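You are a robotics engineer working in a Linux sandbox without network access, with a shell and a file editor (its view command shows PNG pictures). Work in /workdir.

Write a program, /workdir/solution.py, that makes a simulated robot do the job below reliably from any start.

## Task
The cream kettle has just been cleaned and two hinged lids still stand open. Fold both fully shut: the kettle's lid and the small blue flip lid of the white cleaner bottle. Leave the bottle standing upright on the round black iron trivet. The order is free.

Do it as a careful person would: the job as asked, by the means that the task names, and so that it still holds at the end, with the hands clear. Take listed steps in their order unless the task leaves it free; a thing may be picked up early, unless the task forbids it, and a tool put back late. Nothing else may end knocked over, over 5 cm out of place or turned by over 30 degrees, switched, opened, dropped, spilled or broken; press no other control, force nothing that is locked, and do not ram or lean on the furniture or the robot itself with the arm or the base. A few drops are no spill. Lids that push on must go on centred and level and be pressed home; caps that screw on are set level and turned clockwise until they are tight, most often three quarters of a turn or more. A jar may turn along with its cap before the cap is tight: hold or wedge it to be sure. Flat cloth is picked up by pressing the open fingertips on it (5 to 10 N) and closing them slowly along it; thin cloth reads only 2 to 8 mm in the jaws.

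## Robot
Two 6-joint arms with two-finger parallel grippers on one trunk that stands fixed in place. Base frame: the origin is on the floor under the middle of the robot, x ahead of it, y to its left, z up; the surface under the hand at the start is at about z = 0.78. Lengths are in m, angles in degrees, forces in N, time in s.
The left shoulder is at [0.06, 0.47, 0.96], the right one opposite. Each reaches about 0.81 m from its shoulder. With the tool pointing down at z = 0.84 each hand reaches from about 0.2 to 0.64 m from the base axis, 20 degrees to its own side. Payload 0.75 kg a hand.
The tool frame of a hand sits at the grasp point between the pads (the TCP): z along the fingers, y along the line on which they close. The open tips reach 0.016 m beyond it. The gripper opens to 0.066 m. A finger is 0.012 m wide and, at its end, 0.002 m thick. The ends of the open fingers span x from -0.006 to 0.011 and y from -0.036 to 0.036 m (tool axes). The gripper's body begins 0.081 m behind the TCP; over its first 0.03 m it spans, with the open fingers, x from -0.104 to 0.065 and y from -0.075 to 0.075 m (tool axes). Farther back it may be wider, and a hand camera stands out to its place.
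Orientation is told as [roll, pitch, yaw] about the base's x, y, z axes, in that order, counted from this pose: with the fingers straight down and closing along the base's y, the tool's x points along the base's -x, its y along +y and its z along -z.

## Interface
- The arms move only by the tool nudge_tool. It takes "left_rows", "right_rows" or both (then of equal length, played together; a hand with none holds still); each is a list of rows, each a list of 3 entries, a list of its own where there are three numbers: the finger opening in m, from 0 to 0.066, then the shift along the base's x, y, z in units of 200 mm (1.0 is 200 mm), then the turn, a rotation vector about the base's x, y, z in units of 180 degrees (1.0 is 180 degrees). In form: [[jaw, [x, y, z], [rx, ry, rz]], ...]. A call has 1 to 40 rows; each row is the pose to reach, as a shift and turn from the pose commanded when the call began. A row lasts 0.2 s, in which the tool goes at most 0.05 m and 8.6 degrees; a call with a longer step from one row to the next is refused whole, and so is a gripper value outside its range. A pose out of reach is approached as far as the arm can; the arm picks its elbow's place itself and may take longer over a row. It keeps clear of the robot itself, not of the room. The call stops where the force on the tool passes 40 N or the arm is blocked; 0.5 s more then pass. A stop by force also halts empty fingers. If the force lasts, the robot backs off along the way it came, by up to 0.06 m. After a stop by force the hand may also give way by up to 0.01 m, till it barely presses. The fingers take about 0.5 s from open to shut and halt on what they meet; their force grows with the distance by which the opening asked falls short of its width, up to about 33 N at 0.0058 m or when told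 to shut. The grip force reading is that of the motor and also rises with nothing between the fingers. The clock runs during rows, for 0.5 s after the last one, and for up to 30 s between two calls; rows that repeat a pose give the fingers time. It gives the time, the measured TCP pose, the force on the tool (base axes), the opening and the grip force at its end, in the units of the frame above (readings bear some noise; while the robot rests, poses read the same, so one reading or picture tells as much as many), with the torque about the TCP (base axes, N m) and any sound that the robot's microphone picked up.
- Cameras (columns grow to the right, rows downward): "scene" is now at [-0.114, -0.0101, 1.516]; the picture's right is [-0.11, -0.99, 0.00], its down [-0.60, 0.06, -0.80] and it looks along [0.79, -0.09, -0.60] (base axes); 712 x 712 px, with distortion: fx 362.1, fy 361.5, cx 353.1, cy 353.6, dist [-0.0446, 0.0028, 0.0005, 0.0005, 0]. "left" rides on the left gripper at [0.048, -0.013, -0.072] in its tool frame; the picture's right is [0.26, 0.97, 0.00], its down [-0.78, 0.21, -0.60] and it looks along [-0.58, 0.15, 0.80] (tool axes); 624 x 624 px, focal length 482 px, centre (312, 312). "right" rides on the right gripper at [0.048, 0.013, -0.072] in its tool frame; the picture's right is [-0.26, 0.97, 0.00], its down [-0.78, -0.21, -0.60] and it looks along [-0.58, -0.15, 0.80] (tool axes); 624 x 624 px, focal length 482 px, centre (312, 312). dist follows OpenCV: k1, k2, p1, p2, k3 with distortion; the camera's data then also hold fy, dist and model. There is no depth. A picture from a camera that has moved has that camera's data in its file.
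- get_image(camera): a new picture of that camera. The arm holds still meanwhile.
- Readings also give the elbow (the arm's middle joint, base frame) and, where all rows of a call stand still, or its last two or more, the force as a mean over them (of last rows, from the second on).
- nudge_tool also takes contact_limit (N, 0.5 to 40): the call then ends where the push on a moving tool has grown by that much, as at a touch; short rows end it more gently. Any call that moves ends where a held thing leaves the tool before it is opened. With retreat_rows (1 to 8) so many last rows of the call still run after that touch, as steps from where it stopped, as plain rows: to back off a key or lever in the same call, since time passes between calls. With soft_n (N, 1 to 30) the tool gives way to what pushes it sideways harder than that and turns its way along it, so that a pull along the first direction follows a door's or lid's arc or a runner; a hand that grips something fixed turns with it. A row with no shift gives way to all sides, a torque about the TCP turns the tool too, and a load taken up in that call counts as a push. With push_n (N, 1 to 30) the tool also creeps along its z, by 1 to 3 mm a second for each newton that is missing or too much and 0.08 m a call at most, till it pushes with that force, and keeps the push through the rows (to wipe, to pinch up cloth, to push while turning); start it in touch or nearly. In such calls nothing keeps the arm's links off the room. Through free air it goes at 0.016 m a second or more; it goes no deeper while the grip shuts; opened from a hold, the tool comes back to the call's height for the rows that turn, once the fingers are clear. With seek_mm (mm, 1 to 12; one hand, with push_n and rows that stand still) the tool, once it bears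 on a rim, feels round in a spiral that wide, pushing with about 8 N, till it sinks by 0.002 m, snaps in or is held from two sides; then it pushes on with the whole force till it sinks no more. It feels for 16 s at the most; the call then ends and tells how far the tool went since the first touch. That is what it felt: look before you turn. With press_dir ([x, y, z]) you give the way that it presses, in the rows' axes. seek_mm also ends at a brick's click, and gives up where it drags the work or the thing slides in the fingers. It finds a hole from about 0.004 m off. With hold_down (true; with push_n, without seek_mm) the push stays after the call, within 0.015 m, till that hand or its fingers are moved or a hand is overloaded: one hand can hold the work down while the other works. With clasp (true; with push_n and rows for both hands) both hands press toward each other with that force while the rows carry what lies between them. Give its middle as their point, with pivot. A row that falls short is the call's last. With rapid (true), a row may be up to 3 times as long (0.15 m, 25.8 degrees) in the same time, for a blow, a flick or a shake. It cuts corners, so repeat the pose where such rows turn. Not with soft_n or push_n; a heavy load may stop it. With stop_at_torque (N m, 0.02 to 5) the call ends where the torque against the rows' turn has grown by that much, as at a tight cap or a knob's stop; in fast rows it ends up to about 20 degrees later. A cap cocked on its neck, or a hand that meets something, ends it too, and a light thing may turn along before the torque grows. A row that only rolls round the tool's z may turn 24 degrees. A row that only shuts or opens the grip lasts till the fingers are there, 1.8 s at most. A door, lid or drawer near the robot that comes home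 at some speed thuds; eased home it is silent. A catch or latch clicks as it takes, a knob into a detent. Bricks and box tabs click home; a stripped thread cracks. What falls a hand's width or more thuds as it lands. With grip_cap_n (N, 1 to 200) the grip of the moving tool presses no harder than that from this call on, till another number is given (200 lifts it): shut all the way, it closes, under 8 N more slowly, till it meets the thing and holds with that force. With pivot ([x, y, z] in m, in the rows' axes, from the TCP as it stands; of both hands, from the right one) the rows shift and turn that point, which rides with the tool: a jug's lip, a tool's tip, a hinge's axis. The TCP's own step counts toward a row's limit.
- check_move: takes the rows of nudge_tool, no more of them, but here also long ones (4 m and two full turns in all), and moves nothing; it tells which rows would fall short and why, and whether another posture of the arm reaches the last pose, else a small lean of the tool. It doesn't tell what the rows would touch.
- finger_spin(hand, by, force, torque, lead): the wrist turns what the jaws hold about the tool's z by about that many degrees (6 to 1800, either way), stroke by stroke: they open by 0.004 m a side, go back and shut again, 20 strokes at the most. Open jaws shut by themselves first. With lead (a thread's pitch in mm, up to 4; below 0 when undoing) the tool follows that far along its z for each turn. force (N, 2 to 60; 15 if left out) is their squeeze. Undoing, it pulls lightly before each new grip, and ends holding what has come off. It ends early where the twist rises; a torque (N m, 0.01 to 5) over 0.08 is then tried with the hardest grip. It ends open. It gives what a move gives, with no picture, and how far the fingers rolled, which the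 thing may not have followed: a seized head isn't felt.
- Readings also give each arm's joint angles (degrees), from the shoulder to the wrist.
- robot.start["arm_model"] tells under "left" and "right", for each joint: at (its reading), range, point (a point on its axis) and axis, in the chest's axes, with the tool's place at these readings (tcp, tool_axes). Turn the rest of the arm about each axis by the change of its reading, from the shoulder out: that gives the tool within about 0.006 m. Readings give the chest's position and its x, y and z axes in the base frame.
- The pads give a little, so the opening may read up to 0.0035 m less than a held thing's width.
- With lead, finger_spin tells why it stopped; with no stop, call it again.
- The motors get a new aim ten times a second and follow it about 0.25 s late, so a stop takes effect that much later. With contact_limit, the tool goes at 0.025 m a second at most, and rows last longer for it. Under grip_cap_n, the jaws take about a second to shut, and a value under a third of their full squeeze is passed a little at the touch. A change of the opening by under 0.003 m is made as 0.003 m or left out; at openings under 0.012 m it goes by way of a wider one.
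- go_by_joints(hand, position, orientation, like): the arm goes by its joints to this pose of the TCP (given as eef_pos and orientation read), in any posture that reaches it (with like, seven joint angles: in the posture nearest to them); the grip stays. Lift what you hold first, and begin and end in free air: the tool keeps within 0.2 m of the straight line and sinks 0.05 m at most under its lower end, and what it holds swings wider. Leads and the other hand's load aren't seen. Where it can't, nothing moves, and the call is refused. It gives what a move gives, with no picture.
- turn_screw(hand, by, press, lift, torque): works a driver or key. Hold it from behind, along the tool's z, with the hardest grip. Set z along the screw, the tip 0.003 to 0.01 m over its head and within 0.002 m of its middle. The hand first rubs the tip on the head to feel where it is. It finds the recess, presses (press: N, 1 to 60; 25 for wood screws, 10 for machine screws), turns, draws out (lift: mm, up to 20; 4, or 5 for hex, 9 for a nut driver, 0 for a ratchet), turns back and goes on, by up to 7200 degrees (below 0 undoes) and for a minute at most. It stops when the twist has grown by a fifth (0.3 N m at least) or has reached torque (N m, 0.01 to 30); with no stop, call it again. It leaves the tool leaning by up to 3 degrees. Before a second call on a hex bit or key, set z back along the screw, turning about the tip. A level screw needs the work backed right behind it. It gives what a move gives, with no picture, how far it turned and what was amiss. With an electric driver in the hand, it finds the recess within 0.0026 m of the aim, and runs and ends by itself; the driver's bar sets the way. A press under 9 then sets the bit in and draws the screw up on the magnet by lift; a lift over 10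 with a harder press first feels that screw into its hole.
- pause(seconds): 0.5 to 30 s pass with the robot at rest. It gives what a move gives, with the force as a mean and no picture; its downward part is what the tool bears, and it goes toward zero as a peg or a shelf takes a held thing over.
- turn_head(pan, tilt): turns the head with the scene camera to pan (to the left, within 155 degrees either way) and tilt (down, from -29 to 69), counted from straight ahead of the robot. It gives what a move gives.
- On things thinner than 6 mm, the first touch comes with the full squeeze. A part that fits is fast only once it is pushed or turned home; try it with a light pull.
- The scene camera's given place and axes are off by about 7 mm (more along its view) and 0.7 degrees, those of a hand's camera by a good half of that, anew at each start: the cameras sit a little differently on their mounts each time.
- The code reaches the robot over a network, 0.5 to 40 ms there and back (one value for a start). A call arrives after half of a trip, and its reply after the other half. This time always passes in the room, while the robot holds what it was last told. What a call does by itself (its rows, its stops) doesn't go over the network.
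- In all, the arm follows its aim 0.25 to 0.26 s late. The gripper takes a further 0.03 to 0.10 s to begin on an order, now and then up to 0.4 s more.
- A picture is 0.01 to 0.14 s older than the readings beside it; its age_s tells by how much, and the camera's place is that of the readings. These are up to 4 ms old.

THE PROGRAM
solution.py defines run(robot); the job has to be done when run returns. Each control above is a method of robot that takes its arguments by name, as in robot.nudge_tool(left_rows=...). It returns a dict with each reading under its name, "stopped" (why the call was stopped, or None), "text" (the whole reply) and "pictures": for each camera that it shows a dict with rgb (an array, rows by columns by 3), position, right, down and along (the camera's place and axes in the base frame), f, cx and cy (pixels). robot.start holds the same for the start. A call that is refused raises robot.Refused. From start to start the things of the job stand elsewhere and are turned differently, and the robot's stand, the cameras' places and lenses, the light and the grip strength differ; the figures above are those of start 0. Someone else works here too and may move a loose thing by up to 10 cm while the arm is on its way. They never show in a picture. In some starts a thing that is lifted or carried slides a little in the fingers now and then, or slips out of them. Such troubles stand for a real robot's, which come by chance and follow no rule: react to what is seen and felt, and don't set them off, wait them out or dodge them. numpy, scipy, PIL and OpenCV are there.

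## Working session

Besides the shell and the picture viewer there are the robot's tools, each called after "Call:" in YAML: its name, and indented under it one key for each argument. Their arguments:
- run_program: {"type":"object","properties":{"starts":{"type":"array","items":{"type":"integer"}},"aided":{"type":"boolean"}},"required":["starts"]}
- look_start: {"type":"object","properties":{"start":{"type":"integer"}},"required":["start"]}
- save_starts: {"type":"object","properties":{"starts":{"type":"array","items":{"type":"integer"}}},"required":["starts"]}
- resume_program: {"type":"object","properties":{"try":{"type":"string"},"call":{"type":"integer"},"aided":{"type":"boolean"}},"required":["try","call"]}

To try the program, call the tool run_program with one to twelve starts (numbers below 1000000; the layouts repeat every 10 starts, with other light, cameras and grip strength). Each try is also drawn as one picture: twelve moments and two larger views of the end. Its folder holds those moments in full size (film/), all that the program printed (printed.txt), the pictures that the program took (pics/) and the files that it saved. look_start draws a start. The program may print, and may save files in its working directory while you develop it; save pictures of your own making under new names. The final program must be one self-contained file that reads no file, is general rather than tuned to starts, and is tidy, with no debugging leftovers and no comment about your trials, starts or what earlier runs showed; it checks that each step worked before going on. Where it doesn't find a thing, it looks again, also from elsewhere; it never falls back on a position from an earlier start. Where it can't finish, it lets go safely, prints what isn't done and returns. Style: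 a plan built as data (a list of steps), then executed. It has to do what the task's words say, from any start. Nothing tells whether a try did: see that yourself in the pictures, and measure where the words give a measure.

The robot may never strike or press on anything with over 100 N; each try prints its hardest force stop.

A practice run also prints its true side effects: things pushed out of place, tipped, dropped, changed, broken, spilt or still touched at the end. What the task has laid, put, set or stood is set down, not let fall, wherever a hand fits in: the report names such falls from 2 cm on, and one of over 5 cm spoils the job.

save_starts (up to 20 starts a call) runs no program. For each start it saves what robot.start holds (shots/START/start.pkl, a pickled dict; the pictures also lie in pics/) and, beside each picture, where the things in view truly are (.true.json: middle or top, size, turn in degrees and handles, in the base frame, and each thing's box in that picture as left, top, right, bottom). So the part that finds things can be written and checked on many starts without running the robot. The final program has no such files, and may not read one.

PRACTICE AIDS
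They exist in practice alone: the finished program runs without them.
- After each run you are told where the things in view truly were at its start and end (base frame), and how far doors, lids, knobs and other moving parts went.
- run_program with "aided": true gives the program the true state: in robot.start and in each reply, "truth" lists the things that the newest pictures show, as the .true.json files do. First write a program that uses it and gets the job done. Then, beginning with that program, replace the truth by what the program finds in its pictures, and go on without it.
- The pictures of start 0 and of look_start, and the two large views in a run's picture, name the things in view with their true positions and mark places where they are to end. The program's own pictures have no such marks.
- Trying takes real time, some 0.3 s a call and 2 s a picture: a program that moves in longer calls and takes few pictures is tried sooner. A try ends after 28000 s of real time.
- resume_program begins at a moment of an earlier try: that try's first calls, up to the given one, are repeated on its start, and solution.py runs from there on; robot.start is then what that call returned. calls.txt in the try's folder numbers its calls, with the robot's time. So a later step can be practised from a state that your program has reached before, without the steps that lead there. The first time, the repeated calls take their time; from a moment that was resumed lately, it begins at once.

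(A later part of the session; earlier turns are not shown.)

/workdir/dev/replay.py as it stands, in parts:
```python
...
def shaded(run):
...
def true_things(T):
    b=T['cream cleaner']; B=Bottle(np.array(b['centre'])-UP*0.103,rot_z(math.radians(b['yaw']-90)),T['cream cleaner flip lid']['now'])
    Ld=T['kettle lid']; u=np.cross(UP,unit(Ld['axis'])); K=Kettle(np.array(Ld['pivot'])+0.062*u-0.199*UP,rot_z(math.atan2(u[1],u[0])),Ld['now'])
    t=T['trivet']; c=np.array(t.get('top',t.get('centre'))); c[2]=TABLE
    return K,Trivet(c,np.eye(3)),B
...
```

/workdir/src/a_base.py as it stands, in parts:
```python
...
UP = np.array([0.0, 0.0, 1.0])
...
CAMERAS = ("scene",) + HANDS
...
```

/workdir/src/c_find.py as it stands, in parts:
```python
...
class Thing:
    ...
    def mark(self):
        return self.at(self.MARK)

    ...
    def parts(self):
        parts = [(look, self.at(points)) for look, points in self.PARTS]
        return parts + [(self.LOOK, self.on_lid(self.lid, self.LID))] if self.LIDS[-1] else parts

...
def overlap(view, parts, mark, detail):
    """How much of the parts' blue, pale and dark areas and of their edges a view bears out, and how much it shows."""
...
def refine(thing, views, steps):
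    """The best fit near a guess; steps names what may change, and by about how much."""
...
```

```bash
cd /workdir; for s in 22 23 24; do echo == $s; cut -c1-190 runs/011_start$s/notes.txt; done; echo; grep -h "kettle" runs/011_start26/notes.txt | cut -c1-190; tail -qn1 runs/011_start2[15]/notes.txt
```

```text
== 22
[20] find 9 kettle [0.476 0.131 0.78 ] yaw 89 tilt 0.0 lid 78 | true lid 82.0 edges 0.57 of 6.02 5.2s
[20] find 9 bottle [ 0.4869 -0.2998  0.78  ] yaw 58 tilt 0.0 lid 116 | centre err [ 5. -3.  0.] true yaw 62.0 tilt 0 lid 120.0 edges 0.56 of 1.33 5.4s
[20] find 9 trivet [ 0.4584 -0.137   0.78  ] yaw 0 tilt 0.0 lid 0 edges 0.37 of 2.20 1.4s
[20] plan_sweep left [ 60.  35.  39. -43.  81. 146.] slope 12
[25] close 0.3mm kettle [0.4758 0.1312 0.78  ] yaw 90 tilt 0.0 lid 73 | true lid 82.0 edges 0.63 of 0.93 jaw 0.0661
[29] heard: click
[34] find 3 bottle [ 0.4868 -0.2994  0.78  ] yaw 59 tilt 0.0 lid 121 | centre err [ 5. -2.  0.] true yaw 62.0 tilt 0 lid 120.0 edges 0.51 of 0.71 0.4s
[34] find 3 trivet [ 0.4559 -0.1319  0.78  ] yaw 0 tilt 0.0 lid 0 edges 0.38 of 0.74 0.1s
[34] plan_sweep right [ 13.   5.  83.   6.  86. -52.] slope 3
[37] close 1.8mm bottle [ 0.4853 -0.2985  0.78  ] yaw 62 tilt 0.0 lid 119 | centre err [ 3. -1.  0.] true yaw 62.0 tilt 0 lid 120.0 edges 0.47 of 0.40 jaw 0.0661
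[41] heard: click
[47] find 3 kettle [0.4747 0.1298 0.78  ] yaw 89 tilt 0.0 lid 80 | true lid -0.0 edges 0.51 of 2.61 0.3s
[47] find 3 bottle [ 0.486  -0.2984  0.78  ] yaw 59 tilt 0.0 lid 0 | centre err [ 4. -1.  0.] true yaw 62.0 tilt 0 lid -0.0 edges 0.49 of 0.59 0.4s
[47] plan_sweep left [ 61.  36.  38. -43.  82. 146.] slope 12
[52] close 0.6mm kettle [0.4742 0.1302 0.78  ] yaw 90 tilt 0.0 lid 82 | true lid -0.0 edges 0.57 of 0.92 jaw 0.0658
[65] find 3 kettle [0.4744 0.1296 0.78  ] yaw 89 tilt 0.0 lid 80 | true lid -0.0 edges 0.52 of 2.61 0.2s
[65] find 3 bottle [ 0.4858 -0.2981  0.78  ] yaw 60 tilt 0.0 lid 0 | centre err [ 4. -1.  0.] true yaw 62.0 tilt 0 lid -0.0 edges 0.50 of 0.59 0.4s
[65] plan_sweep left [ 61.  36.  37. -43.  82. 146.] slope 12
[70] close 0.2mm kettle [0.4746 0.1297 0.78  ] yaw 90 tilt 0.0 lid 85 | true lid -0.0 edges 0.57 of 0.93 jaw 0.0658
[81] find 3 kettle [0.4743 0.1299 0.78  ] yaw 89 tilt 0.0 lid 80 | true lid -0.0 edges 0.50 of 2.52 0.3s
[81] find 3 bottle [ 0.4861 -0.2982  0.78  ] yaw 59 tilt 0.0 lid 0 | centre err [ 4. -1.  0.] true yaw 62.0 tilt 0 lid -0.0 edges 0.49 of 0.59 0.5s
[81] plan_carry right [ 23. -14. 118.  -1.  37.  -5.] lean 40
[84] close 0.2mm bottle [ 0.4862 -0.298   0.78  ] yaw 65 tilt 0.0 lid 0 | centre err [ 4. -1.  0.] true yaw 62.0 tilt 0 lid -0.0 edges 0.49 of 0.28 jaw 0.0661
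[87] close 0.2mm bottle [ 0.486  -0.2979  0.78  ] yaw 65 tilt 0.0 lid 0 | centre err [ 4. -1.  0.] true yaw 62.0 tilt 0 lid -0.0 edges 0.55 of 0.19 jaw 0.0661
[97] close 6.9mm bottle [ 0.4923 -0.2901  0.8129] yaw 63 tilt 1.7 lid 0 | centre err [ 8. -0. -4.] true yaw 64.0 tilt 2 lid -0.0 edges 0.61 of 0.15 jaw 0.0365
[100] close 2.6mm bottle [ 0.4523 -0.1359  0.8203] yaw 80 tilt 0.6 lid 0 | centre err [ 8.  1. -5.] true yaw 83.0 tilt 2 lid -0.0 edges 0.73 of 0.14 jaw 0.0360
[102] press 4.6 [1.4, 0.1, 1.8]
[103] press 0.8 [3.7, 3.1, 5.4]
[104] press -0.4 [2.9, 4.0, 7.4]
[111] find 3 bottle [ 0.4516 -0.1328  0.798 ] yaw 75 tilt 0.0 lid 0 | centre err [ 5. -1.  0.] true yaw 83.0 tilt 0 lid -0.0 edges 0.55 of 0.57 0.6s
[111] {'kettle': ['0.57', '0.55', '0.51', '0.52', '0.50', '0.51'], 'bottle': ['0.56', '0.51', '0.49', '0.50', '0.49', '0.55'], 'trivet': ['0.37', '0.38', '0.38', '0.38', '0.37', '0.35']}
== 23
[20] find 9 kettle [0.4751 0.2299 0.78  ] yaw 89 tilt 0.0 lid 80 | true lid 82.0 edges 0.60 of 5.61 3.7s
[20] find 9 bottle [ 0.4572 -0.1928  0.78  ] yaw -35 tilt 0.0 lid 119 | centre err [ 2. -2.  0.] true yaw -35.0 tilt 0 lid 120.0 edges 0.58 of 1.47 3.2s
[20] find 9 trivet [0.4728 0.0196 0.78  ] yaw 0 tilt 0.0 lid 0 edges 0.39 of 2.04 1.1s
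[20] plan_sweep left [ 40.  28.  37.  -2.  97. 125.] slope 23
[23] close 1.8mm kettle [0.4739 0.2313 0.78  ] yaw 90 tilt 0.0 lid 81 | true lid 82.0 edges 0.53 of 1.27 jaw 0.0661
[27] heard: click
[32] find 3 kettle [0.4748 0.2294 0.78  ] yaw 89 tilt 0.0 lid 76 | true lid -0.0 edges 0.55 of 2.48 0.3s
[32] find 3 bottle [ 0.4577 -0.1927  0.78  ] yaw -35 tilt 0.0 lid 120 | centre err [ 3. -2.  0.] true yaw -35.0 tilt 0 lid 120.0 edges 0.58 of 0.62 0.4s
[32] plan_sweep left [ 40.  27.  38.  -1.  97. 124.] slope 23
[35] close 0.6mm kettle [0.4742 0.2296 0.78  ] yaw 90 tilt 0.0 lid 108 | true lid -0.0 edges 0.45 of 1.55 jaw 0.0657
[45] find 3 bottle [ 0.4578 -0.1926  0.78  ] yaw -35 tilt 0.0 lid 121 | centre err [ 3. -2.  0.] true yaw -35.0 tilt 0 lid 120.0 edges 0.58 of 0.62 0.4s
[45] plan_sweep right [ 47.  20.  62. -10.  96.  82.] slope 3
[48] close 0.4mm bottle [ 0.4575 -0.1929  0.78  ] yaw -34 tilt 0.0 lid 123 | centre err [ 2. -2.  0.] true yaw -35.0 tilt 0 lid 120.0 edges 0.63 of 0.31 jaw 0.0661
[53] heard: click
[58] find 3 bottle [ 0.4576 -0.1923  0.78  ] yaw -37 tilt 0.0 lid 0 | centre err [ 3. -1.  0.] true yaw -35.0 tilt 0 lid -0.0 edges 0.56 of 0.58 0.4s
[58] plan_carry right [ 35.  -9. 113.  -0.  36.   1.] lean 40
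[61] close 0.9mm bottle [ 0.4585 -0.192   0.78  ] yaw -42 tilt 0.0 lid 0 | centre err [ 4. -1.  0.] true yaw -35.0 tilt 0 lid -0.0 edges 0.64 of 0.29 jaw 0.0661
[64] close 0.7mm bottle [ 0.4585 -0.1914  0.78  ] yaw -42 tilt 0.0 lid 0 | centre err [ 3. -0.  0.] true yaw -35.0 tilt 0 lid -0.0 edges 0.63 of 0.19 jaw 0.0661
[73] close 6.6mm bottle [ 0.4707 -0.1928  0.817 ] yaw -39 tilt 3.1 lid 0 | centre err [ 6.  0. -3.] true yaw -35.0 tilt 4 lid -0.0 edges 0.72 of 0.14 jaw 0.0383
[76] close 0.8mm bottle [0.4692 0.0068 0.8176] yaw -23 tilt 0.8 lid 0 | centre err [ 5. -0. -2.] true yaw -20.0 tilt 2 lid -0.0 edges 0.79 of 0.14 jaw 0.0382
[78] press 3.4 [2.5, 3.8, 2.0]
[79] press 0.2 [7.3, 8.4, 5.4]
[80] press 0.7 [8.2, 10.1, 8.8]
[87] find 3 bottle [0.4725 0.0086 0.798 ] yaw -23 tilt 0.0 lid 136 | centre err [ 5. -1.  0.] true yaw -21.0 tilt 0 lid -0.0 edges 0.43 of 0.60 0.5s
[87] plan_sweep left [49. 29. 46.  6. 87. 25.] slope -3
[90] close 1.2mm bottle [0.4732 0.0075 0.798 ] yaw -9 tilt 0.0 lid 122 | centre err [ 5. -2.  0.] true yaw -21.0 tilt 0 lid -0.0 edges 0.54 of 0.31 jaw 0.0657
[102] find 3 bottle [0.472  0.0087 0.798 ] yaw -23 tilt 0.0 lid 0 | centre err [ 4. -0.  0.] true yaw -21.0 tilt 0 lid -0.0 edges 0.57 of 0.57 0.4s
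[102] {'kettle': ['0.60', '0.55', '0.58', '0.59', '0.58', '0.58'], 'bottle': ['0.58', '0.58', '0.58', '0.56', '0.43', '0.57'], 'trivet': ['0.39', '0.40', '0.41', '0.40', '0.41', '0.40']}
== 24
[20] find 9 kettle [0.524  0.1773 0.78  ] yaw 89 tilt 0.0 lid 80 | true lid 82.0 edges 0.57 of 5.86 4.0s
[20] find 9 bottle [ 0.3665 -0.2078  0.78  ] yaw -147 tilt 0.0 lid 119 | centre err [ 0. -4.  0.] true yaw -147.0 tilt 0 lid 120.0 edges 0.57 of 1.36 3.0s
[20] find 9 trivet [ 0.5209 -0.0318  0.78  ] yaw 0 tilt 0.0 lid 0 edges 0.44 of 1.96 1.2s
[20] plan_sweep left [ 53.  31.  46. -42.  76. 142.] slope 12
[25] close 0.8mm kettle [0.5241 0.178  0.78  ] yaw 90 tilt 0.0 lid 74 | true lid 82.0 edges 0.60 of 0.99 jaw 0.0661
[29] heard: click
[34] find 3 bottle [ 0.3668 -0.2076  0.78  ] yaw -147 tilt 0.0 lid 119 | centre err [ 1. -4.  0.] true yaw -147.0 tilt 0 lid 120.0 edges 0.56 of 0.70 0.4s
[34] plan_sweep right [  40.   34.   39.    0.  117. -159.] slope 3
[37] close 1.7mm bottle [ 0.3663 -0.2059  0.78  ] yaw -147 tilt 0.0 lid 116 | centre err [ 0. -2.  0.] true yaw -147.0 tilt 0 lid 120.0 edges 0.61 of 0.39 jaw 0.0661
[40] heard: click
[46] find 3 bottle [ 0.3667 -0.2063  0.78  ] yaw -147 tilt 0.0 lid 0 | centre err [ 1. -2.  0.] true yaw -147.0 tilt 0 lid -0.0 edges 0.56 of 0.58 0.4s
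[46] plan_carry right [ 42. -25. 126.  -1.  38.  -0.] lean 40
[49] close 0.5mm bottle [ 0.3672 -0.2061  0.78  ] yaw -141 tilt 0.0 lid 0 | centre err [ 1. -2.  0.] true yaw -147.0 tilt 0 lid -0.0 edges 0.53 of 0.30 jaw 0.0655
[52] close 1.1mm bottle [ 0.3682 -0.2058  0.78  ] yaw -138 tilt 0.0 lid 0 | centre err [ 2. -2.  0.] true yaw -147.0 tilt 0 lid -0.0 edges 0.56 of 0.21 jaw 0.0655
[61] close 3.5mm bottle [ 0.3718 -0.2034  0.8166] yaw -136 tilt 0.3 lid 0 | centre err [ 4. -1. -2.] true yaw -147.0 tilt 1 lid -0.0 edges 0.65 of 0.15 jaw 0.0365
[64] close 2.7mm bottle [ 0.5153 -0.0486  0.8131] yaw -140 tilt 2.2 lid 0 | centre err [ 5. -3. -3.] true yaw -145.0 tilt 0 lid -0.0 edges 0.75 of 0.15 jaw 0.0362
[66] press 4.3 [3.2, 3.7, 0.9]
[67] press 2.8 [5.8, 5.7, 5.1]
[68] press -0.9 [13.5, 13.5, 10.3]
[69] press -0.2 [15.2, 14.3, 11.8]
[76] find 3 bottle [ 0.5175 -0.0435  0.798 ] yaw -139 tilt 0.0 lid 0 | centre err [ 3. -3.  0.] true yaw -145.0 tilt 0 lid -0.0 edges 0.56 of 0.57 0.7s
[76] {'kettle': ['0.57', '0.52', '0.51', '0.51'], 'bottle': ['0.57', '0.56', '0.56', '0.56'], 'trivet': ['0.44', '0.47', '0.48', '0.41']}

[20] find 9 kettle [0.4702 0.1318 0.78  ] yaw 89 tilt 0.0 lid 78 | true lid 82.0 edges 0.56 of 5.73 5.2s
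[25] close 2.3mm kettle [0.4725 0.1321 0.78  ] yaw 89 tilt 0.0 lid 82 | true lid 82.0 edges 0.56 of 0.86 jaw 0.0659
[34] find 3 kettle [0.4701 0.13   0.78  ] yaw 88 tilt 0.0 lid 82 | true lid -0.0 edges 0.51 of 2.48 0.3s
[39] close 1.8mm kettle [0.4713 0.1313 0.78  ] yaw 89 tilt 0.0 lid 82 | true lid -0.0 edges 0.51 of 0.86 jaw 0.0659
[50] find 3 kettle [0.4707 0.1299 0.78  ] yaw 88 tilt 0.0 lid 82 | true lid -0.0 edges 0.50 of 2.48 0.3s
[55] close 1.3mm kettle [0.4705 0.1312 0.78  ] yaw 90 tilt 0.0 lid 82 | true lid -0.0 edges 0.50 of 0.84 jaw 0.0659
[65] find 3 kettle [0.4698 0.1305 0.78  ] yaw 89 tilt 0.0 lid 82 | true lid -0.0 edges 0.51 of 2.48 0.2s
[107] {'kettle': ['0.56', '0.51', '0.50', '0.51', '0.50', '0.50'], 'bottle': ['0.56', '0.56', '0.56', '0.56', '0.54', '0.60'], 'trivet': ['0.40', '0.36', '0.36', '0.36', '0.35', '0.38']}
[78] {'kettle': ['0.63', '0.62', '0.63', '0.61'], 'bottle': ['0.60', '0.58', '0.60', '0.61'], 'trivet': ['0.40', '0.44', '0.44', '0.39']}
[75] {'kettle': ['0.56', '0.53', '0.52', '0.52'], 'bottle': ['0.58', '0.57', '0.58', '0.52'], 'trivet': ['0.40', '0.40', '0.39', '0.39']}
```

```bash
cd /workdir/dev; cat > t21.py <<'E'
exec(open('replay.py').read())
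out=[]
for run in sys.argv[1:]:
    L,V,arms=shaded(run)
    for i in range(len(V)-2):
        W=V[i:i+3]
        if [v.camera for v in W]!=list(CAMERAS) or W[2].call-W[0].call!=2: continue
        K,T,B=true_things(W[2].truth); B.foot=np.array(W[2].truth['cream cleaner']['centre'])-0.103*UP; o='%s %3d'%(run[4:],W[0].call)
        for t,op in ((K,80),(B,120)):
            true=t.lid; fr=dict(t.FREE); fr.pop('lid'); t=refine(t,W,fr)
            def ov(lid): x=type(t)(t.foot,t.axes,lid); return sum(overlap(v,x.parts(),x.mark(),x.DETAIL) for v in W)
            z=ov(0); o+=' | %s true %3.0f:'%(t.NAME,true); c=int(np.argmax(t.LOOK))
            for lids in (range(20,65,5),range(65,151 if t.NAME=='bottle' else 90,5)):
                best=max(lids,key=lambda l:(ov(l)-z)[0]@[1,1,1,t.BAND]); d=ov(best)-z
                o+='  %3d edge %+.3f/%+.3f area %+.1f/%.1f'%(best,d[0,3],d[1,3],d[0,c]*1e4,d[1,c]*1e4)
        print(o)
E
(python t21.py 010_start0 011_start21 011_start22 011_start23 > /tmp/a.txt & python t21.py 011_start24 011_start25 011_start26 > /tmp/b.txt; wait); cat /tmp/a.txt /tmp/b.txt
```

```text
010_start0 errors [-0.9 -0.8  0.9  2.5 -1.5 -1.1] [ 6.7 -0.7 -4.9] [-1.5 -0.5  0.3  4.4 -0.7  1. ] [-2.4 -0.9  6.7]
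start0   4 | kettle true  82:   60 edge +0.096/+0.127 area +45.4/125.3   85 edge +0.100/+0.164 area +93.2/152.8 | bottle true 120:   60 edge +0.010/+0.048 area -4.6/9.9  120 edge +0.085/+0.089 area +19.5/14.2
start0  30 | kettle true  -0:   20 edge -0.015/+0.050 area -51.7/55.2   75 edge -0.008/+0.181 area -62.2/158.6 | bottle true 120:   60 edge +0.012/+0.062 area -0.0/14.9  120 edge +0.105/+0.112 area +30.2/23.5
start0  43 | kettle true  -0:   20 edge -0.019/+0.051 area -51.8/55.5   75 edge -0.006/+0.184 area -57.9/160.3 | bottle true  -0:   20 edge -0.025/+0.016 area -6.9/6.5   65 edge -0.022/+0.066 area -17.6/13.5
start0  72 | kettle true  -0:   20 edge -0.010/+0.049 area -51.6/54.7   75 edge +0.009/+0.180 area -59.9/158.3 | bottle true  -0:   20 edge -0.035/+0.018 area -4.5/6.1   65 edge -0.070/+0.079 area -22.4/16.3
start0  76 | kettle true  -0:   20 edge -0.014/+0.050 area -51.4/54.8   75 edge +0.001/+0.183 area -59.4/158.8 | bottle true  -0:   20 edge -0.035/+0.018 area -4.6/6.1   65 edge -0.071/+0.079 area -22.3/16.2
011_start21 errors [ 2.1  1.3 -1.5 -6.2  0.6 -0.1] [-2.8  0.8 -3.2] [ 0.3  1.  -1.8 -1.4  2.5  4.3] [-1.9  3.   2.9]
start21   4 | kettle true  82:   60 edge +0.130/+0.204 area +83.9/135.9   80 edge +0.201/+0.227 area +132.6/159.6 | bottle true 120:   60 edge -0.000/+0.013 area -4.6/6.7  120 edge +0.084/+0.022 area +9.8/2.2
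start21  31 | kettle true  -0:   30 edge +0.007/+0.079 area -49.0/85.4   65 edge +0.009/+0.205 area -55.7/140.8 | bottle true 120:   60 edge -0.001/+0.008 area -4.4/6.6  120 edge +0.085/+0.016 area +10.1/1.6
start21  44 | kettle true  -0:   30 edge +0.000/+0.089 area -49.3/86.6   65 edge -0.002/+0.203 area -57.9/139.8 | bottle true  -0:   20 edge -0.037/+0.010 area -3.6/4.5   65 edge -0.053/+0.013 area -8.5/6.6
start21  76 | kettle true  -0:   30 edge -0.013/+0.086 area -47.3/85.7   65 edge -0.007/+0.204 area -51.7/138.4 | bottle true  -0:   20 edge -0.060/+0.021 area -6.5/9.1   90 edge -0.064/+0.042 area -19.0/11.6
011_start22 errors [ 0.3  0.   0.2 -0.  -1.8  1.2] [-3.   3.8  5.8] [-0.7 -0.1  0.   1.2 -0.7  5.2] [-1.3 -0.3  2.6]
start22   4 | kettle true  82:   60 edge +0.128/+0.190 area +70.2/128.1   70 edge +0.177/+0.207 area +81.1/142.6 | bottle true 120:   60 edge +0.022/+0.062 area +0.5/12.2  120 edge +0.109/+0.120 area +31.7/22.7
start22  32 | kettle true  -0:   55 edge +0.070/+0.213 area -40.7/115.2   65 edge +0.053/+0.227 area -37.8/133.2 | bottle true 120:   60 edge +0.020/+0.062 area -1.9/15.1  120 edge +0.114/+0.122 area +33.3/22.3
start22  45 | kettle true  -0:   55 edge +0.073/+0.228 area -39.9/115.7   80 edge +0.064/+0.272 area -45.4/146.6 | bottle true  -0:   20 edge -0.027/+0.016 area -6.3/5.8   65 edge -0.029/+0.068 area -23.0/16.9
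start22  63 | kettle true  -0:   55 edge +0.077/+0.215 area -38.4/114.9   80 edge +0.074/+0.256 area -41.6/146.3 | bottle true  -0:   20 edge -0.033/+0.016 area -6.3/5.8   65 edge -0.036/+0.068 area -23.7/17.3
start22  79 | kettle true  -0:   55 edge +0.071/+0.215 area -37.0/114.7   80 edge +0.063/+0.257 area -44.2/145.6 | bottle true  -0:   20 edge -0.030/+0.015 area -6.3/5.7   65 edge -0.033/+0.067 area -23.5/17.1
start22 109 | kettle true  -0:   55 edge +0.078/+0.227 area -37.8/114.0   65 edge +0.058/+0.240 area -33.2/132.0 | bottle true  -0:   20 edge -0.050/+0.020 area -5.9/6.6   65 edge -0.075/+0.071 area -23.2/16.6
011_start23 errors [ 1.1  0.2 -0.3 -2.3 -1.6  3.7] [-0.4  4.9 -2.9] [-0.5  0.2 -0.3  0.5  0.2 -1.4] [-0.6  2.5  2. ]
start23   4 | kettle true  82:   60 edge +0.129/+0.184 area +69.5/134.4   80 edge +0.196/+0.216 area +122.2/163.3 | bottle true 120:   40 edge +0.019/+0.036 area -12.0/15.8  120 edge +0.095/+0.040 area +18.3/4.3
start23  30 | kettle true  -0:   20 edge -0.008/+0.048 area -46.1/54.2   75 edge +0.006/+0.166 area -55.4/153.2 | bottle true 120:   40 edge +0.016/+0.035 area -11.7/15.5  120 edge +0.094/+0.038 area +18.0/3.9
start23  43 | kettle true  -0:   20 edge -0.014/+0.049 area -46.1/53.6   75 edge +0.005/+0.163 area -58.1/151.3 | bottle true 120:   40 edge +0.017/+0.035 area -11.8/15.4  120 edge +0.093/+0.039 area +17.9/4.0
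start23  56 | kettle true  -0:   20 edge -0.011/+0.050 area -46.8/54.3   75 edge -0.000/+0.159 area -56.3/151.3 | bottle true  -0:   20 edge -0.029/+0.021 area -9.3/9.8   65 edge -0.040/+0.044 area -19.8/17.2
start23  85 | kettle true  -0:   20 edge -0.024/+0.048 area -46.0/53.3   75 edge +0.009/+0.158 area -56.1/149.2 | bottle true  -0:   20 edge -0.044/+0.021 area -6.6/8.9  100 edge -0.053/+0.046 area -16.2/7.5
start23 100 | kettle true  -0:   20 edge -0.018/+0.050 area -45.3/53.7   75 edge +0.016/+0.169 area -53.6/152.2 | bottle true  -0:   20 edge -0.046/+0.021 area -6.6/9.0   65 edge -0.058/+0.047 area -16.0/15.4
011_start24 errors [ 0.1 -0.6  0.5  1.7 -3.2  1.9] [-2.3  2.9  2.5] [-0.9 -0.2  0.3  1.2 -0.3  0.1] [-2.1  2.6  0.3]
start24   4 | kettle true  82:   60 edge +0.124/+0.211 area +45.8/131.3   75 edge +0.210/+0.246 area +67.7/153.2 | bottle true 120:   60 edge +0.033/+0.080 area +2.2/12.7  120 edge +0.128/+0.127 area +33.9/23.5
start24  32 | kettle true  -0:   30 edge +0.027/+0.075 area -63.0/82.4   85 edge +0.025/+0.261 area -60.1/154.0 | bottle true 120:   60 edge +0.026/+0.081 area +1.6/13.2  120 edge +0.121/+0.128 area +33.4/23.8
start24  44 | kettle true  -0:   30 edge +0.018/+0.072 area -63.5/80.4   85 edge +0.013/+0.261 area -58.7/154.4 | bottle true  -0:   20 edge -0.038/+0.016 area -7.1/6.8   65 edge -0.040/+0.087 area -24.5/15.0
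start24  74 | kettle true  -0:   30 edge +0.016/+0.073 area -63.3/81.2   85 edge +0.030/+0.261 area -59.5/154.0 | bottle true  -0:   20 edge -0.029/+0.017 area -3.8/5.0   65 edge -0.042/+0.093 area -23.4/16.8
011_start25 errors [ 0.6 -0.8  1.2 -2.3  1.6 -3.7] [-0.4 -1.6  2. ] [ 0.2 -0.6  0.7  1.   1.1  3.2] [ 1.  -0.   2.6]
start25   4 | kettle true  82:   60 edge +0.114/+0.193 area +62.1/143.4   70 edge +0.166/+0.210 area +77.3/163.2 | bottle true 120:   60 edge +0.030/+0.079 area +4.8/16.8  120 edge +0.107/+0.127 area +15.4/26.4
start25  29 | kettle true  -0:   20 edge -0.035/+0.051 area -46.6/57.5   75 edge -0.004/+0.217 area -43.1/163.2 | bottle true 120:   60 edge +0.029/+0.078 area +4.4/16.4  120 edge +0.105/+0.126 area +14.6/25.9
start25  44 | kettle true  -0:   20 edge -0.030/+0.051 area -45.7/58.7   75 edge -0.003/+0.219 area -37.3/166.0 | bottle true  -0:   20 edge -0.027/+0.016 area -5.4/5.1   65 edge -0.050/+0.085 area -25.7/18.3
start25  73 | kettle true  -0:   20 edge -0.029/+0.050 area -45.8/56.9   75 edge +0.006/+0.215 area -42.5/160.9 | bottle true  -0:   20 edge -0.030/+0.017 area -4.7/5.6   65 edge -0.041/+0.084 area -23.1/16.9
011_start26 errors [-1.1 -0.7  1.1  3.5 -0.8 -1.3] [-8.6 -2.   5.1] [-0.5 -0.6  0.4  1.9 -0.1  2.5] [-1.3  1.8 -5.1]
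start26   4 | kettle true  82:   60 edge +0.145/+0.196 area +59.7/127.3   70 edge +0.205/+0.210 area +74.4/142.5 | bottle true 120:   60 edge +0.010/+0.040 area -9.6/14.0  120 edge +0.123/+0.053 area +20.8/1.8
start26  32 | kettle true  -0:   55 edge +0.066/+0.188 area -41.5/116.6   80 edge +0.064/+0.228 area -32.6/148.9 | bottle true 120:   60 edge +0.013/+0.026 area -6.1/8.1  120 edge +0.086/+0.012 area +13.6/-3.4
start26  48 | kettle true  -0:   55 edge +0.062/+0.185 area -40.2/115.8   80 edge +0.054/+0.225 area -27.7/147.9 | bottle true 120:   60 edge +0.010/+0.026 area -5.6/7.5  120 edge +0.083/+0.012 area +13.5/-3.3
start26  63 | kettle true  -0:   55 edge +0.060/+0.186 area -40.7/116.3   80 edge +0.055/+0.227 area -30.7/148.6 | bottle true 120:   60 edge +0.014/+0.026 area -4.8/6.8  120 edge +0.084/+0.012 area +13.1/-2.9
start26  75 | kettle true  -0:   55 edge +0.061/+0.186 area -40.9/116.3   80 edge +0.047/+0.225 area -30.7/148.3 | bottle true  -0:   20 edge -0.040/+0.016 area -8.4/8.1  105 edge -0.052/+0.003 area -12.9/-2.8
start26 105 | kettle true  -0:   55 edge +0.060/+0.185 area -34.7/114.5   85 edge +0.041/+0.234 area -16.6/146.0 | bottle true  -0:   20 edge -0.041/+0.021 area -8.5/9.2   90 edge -0.055/+0.044 area -18.9/11.5
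```

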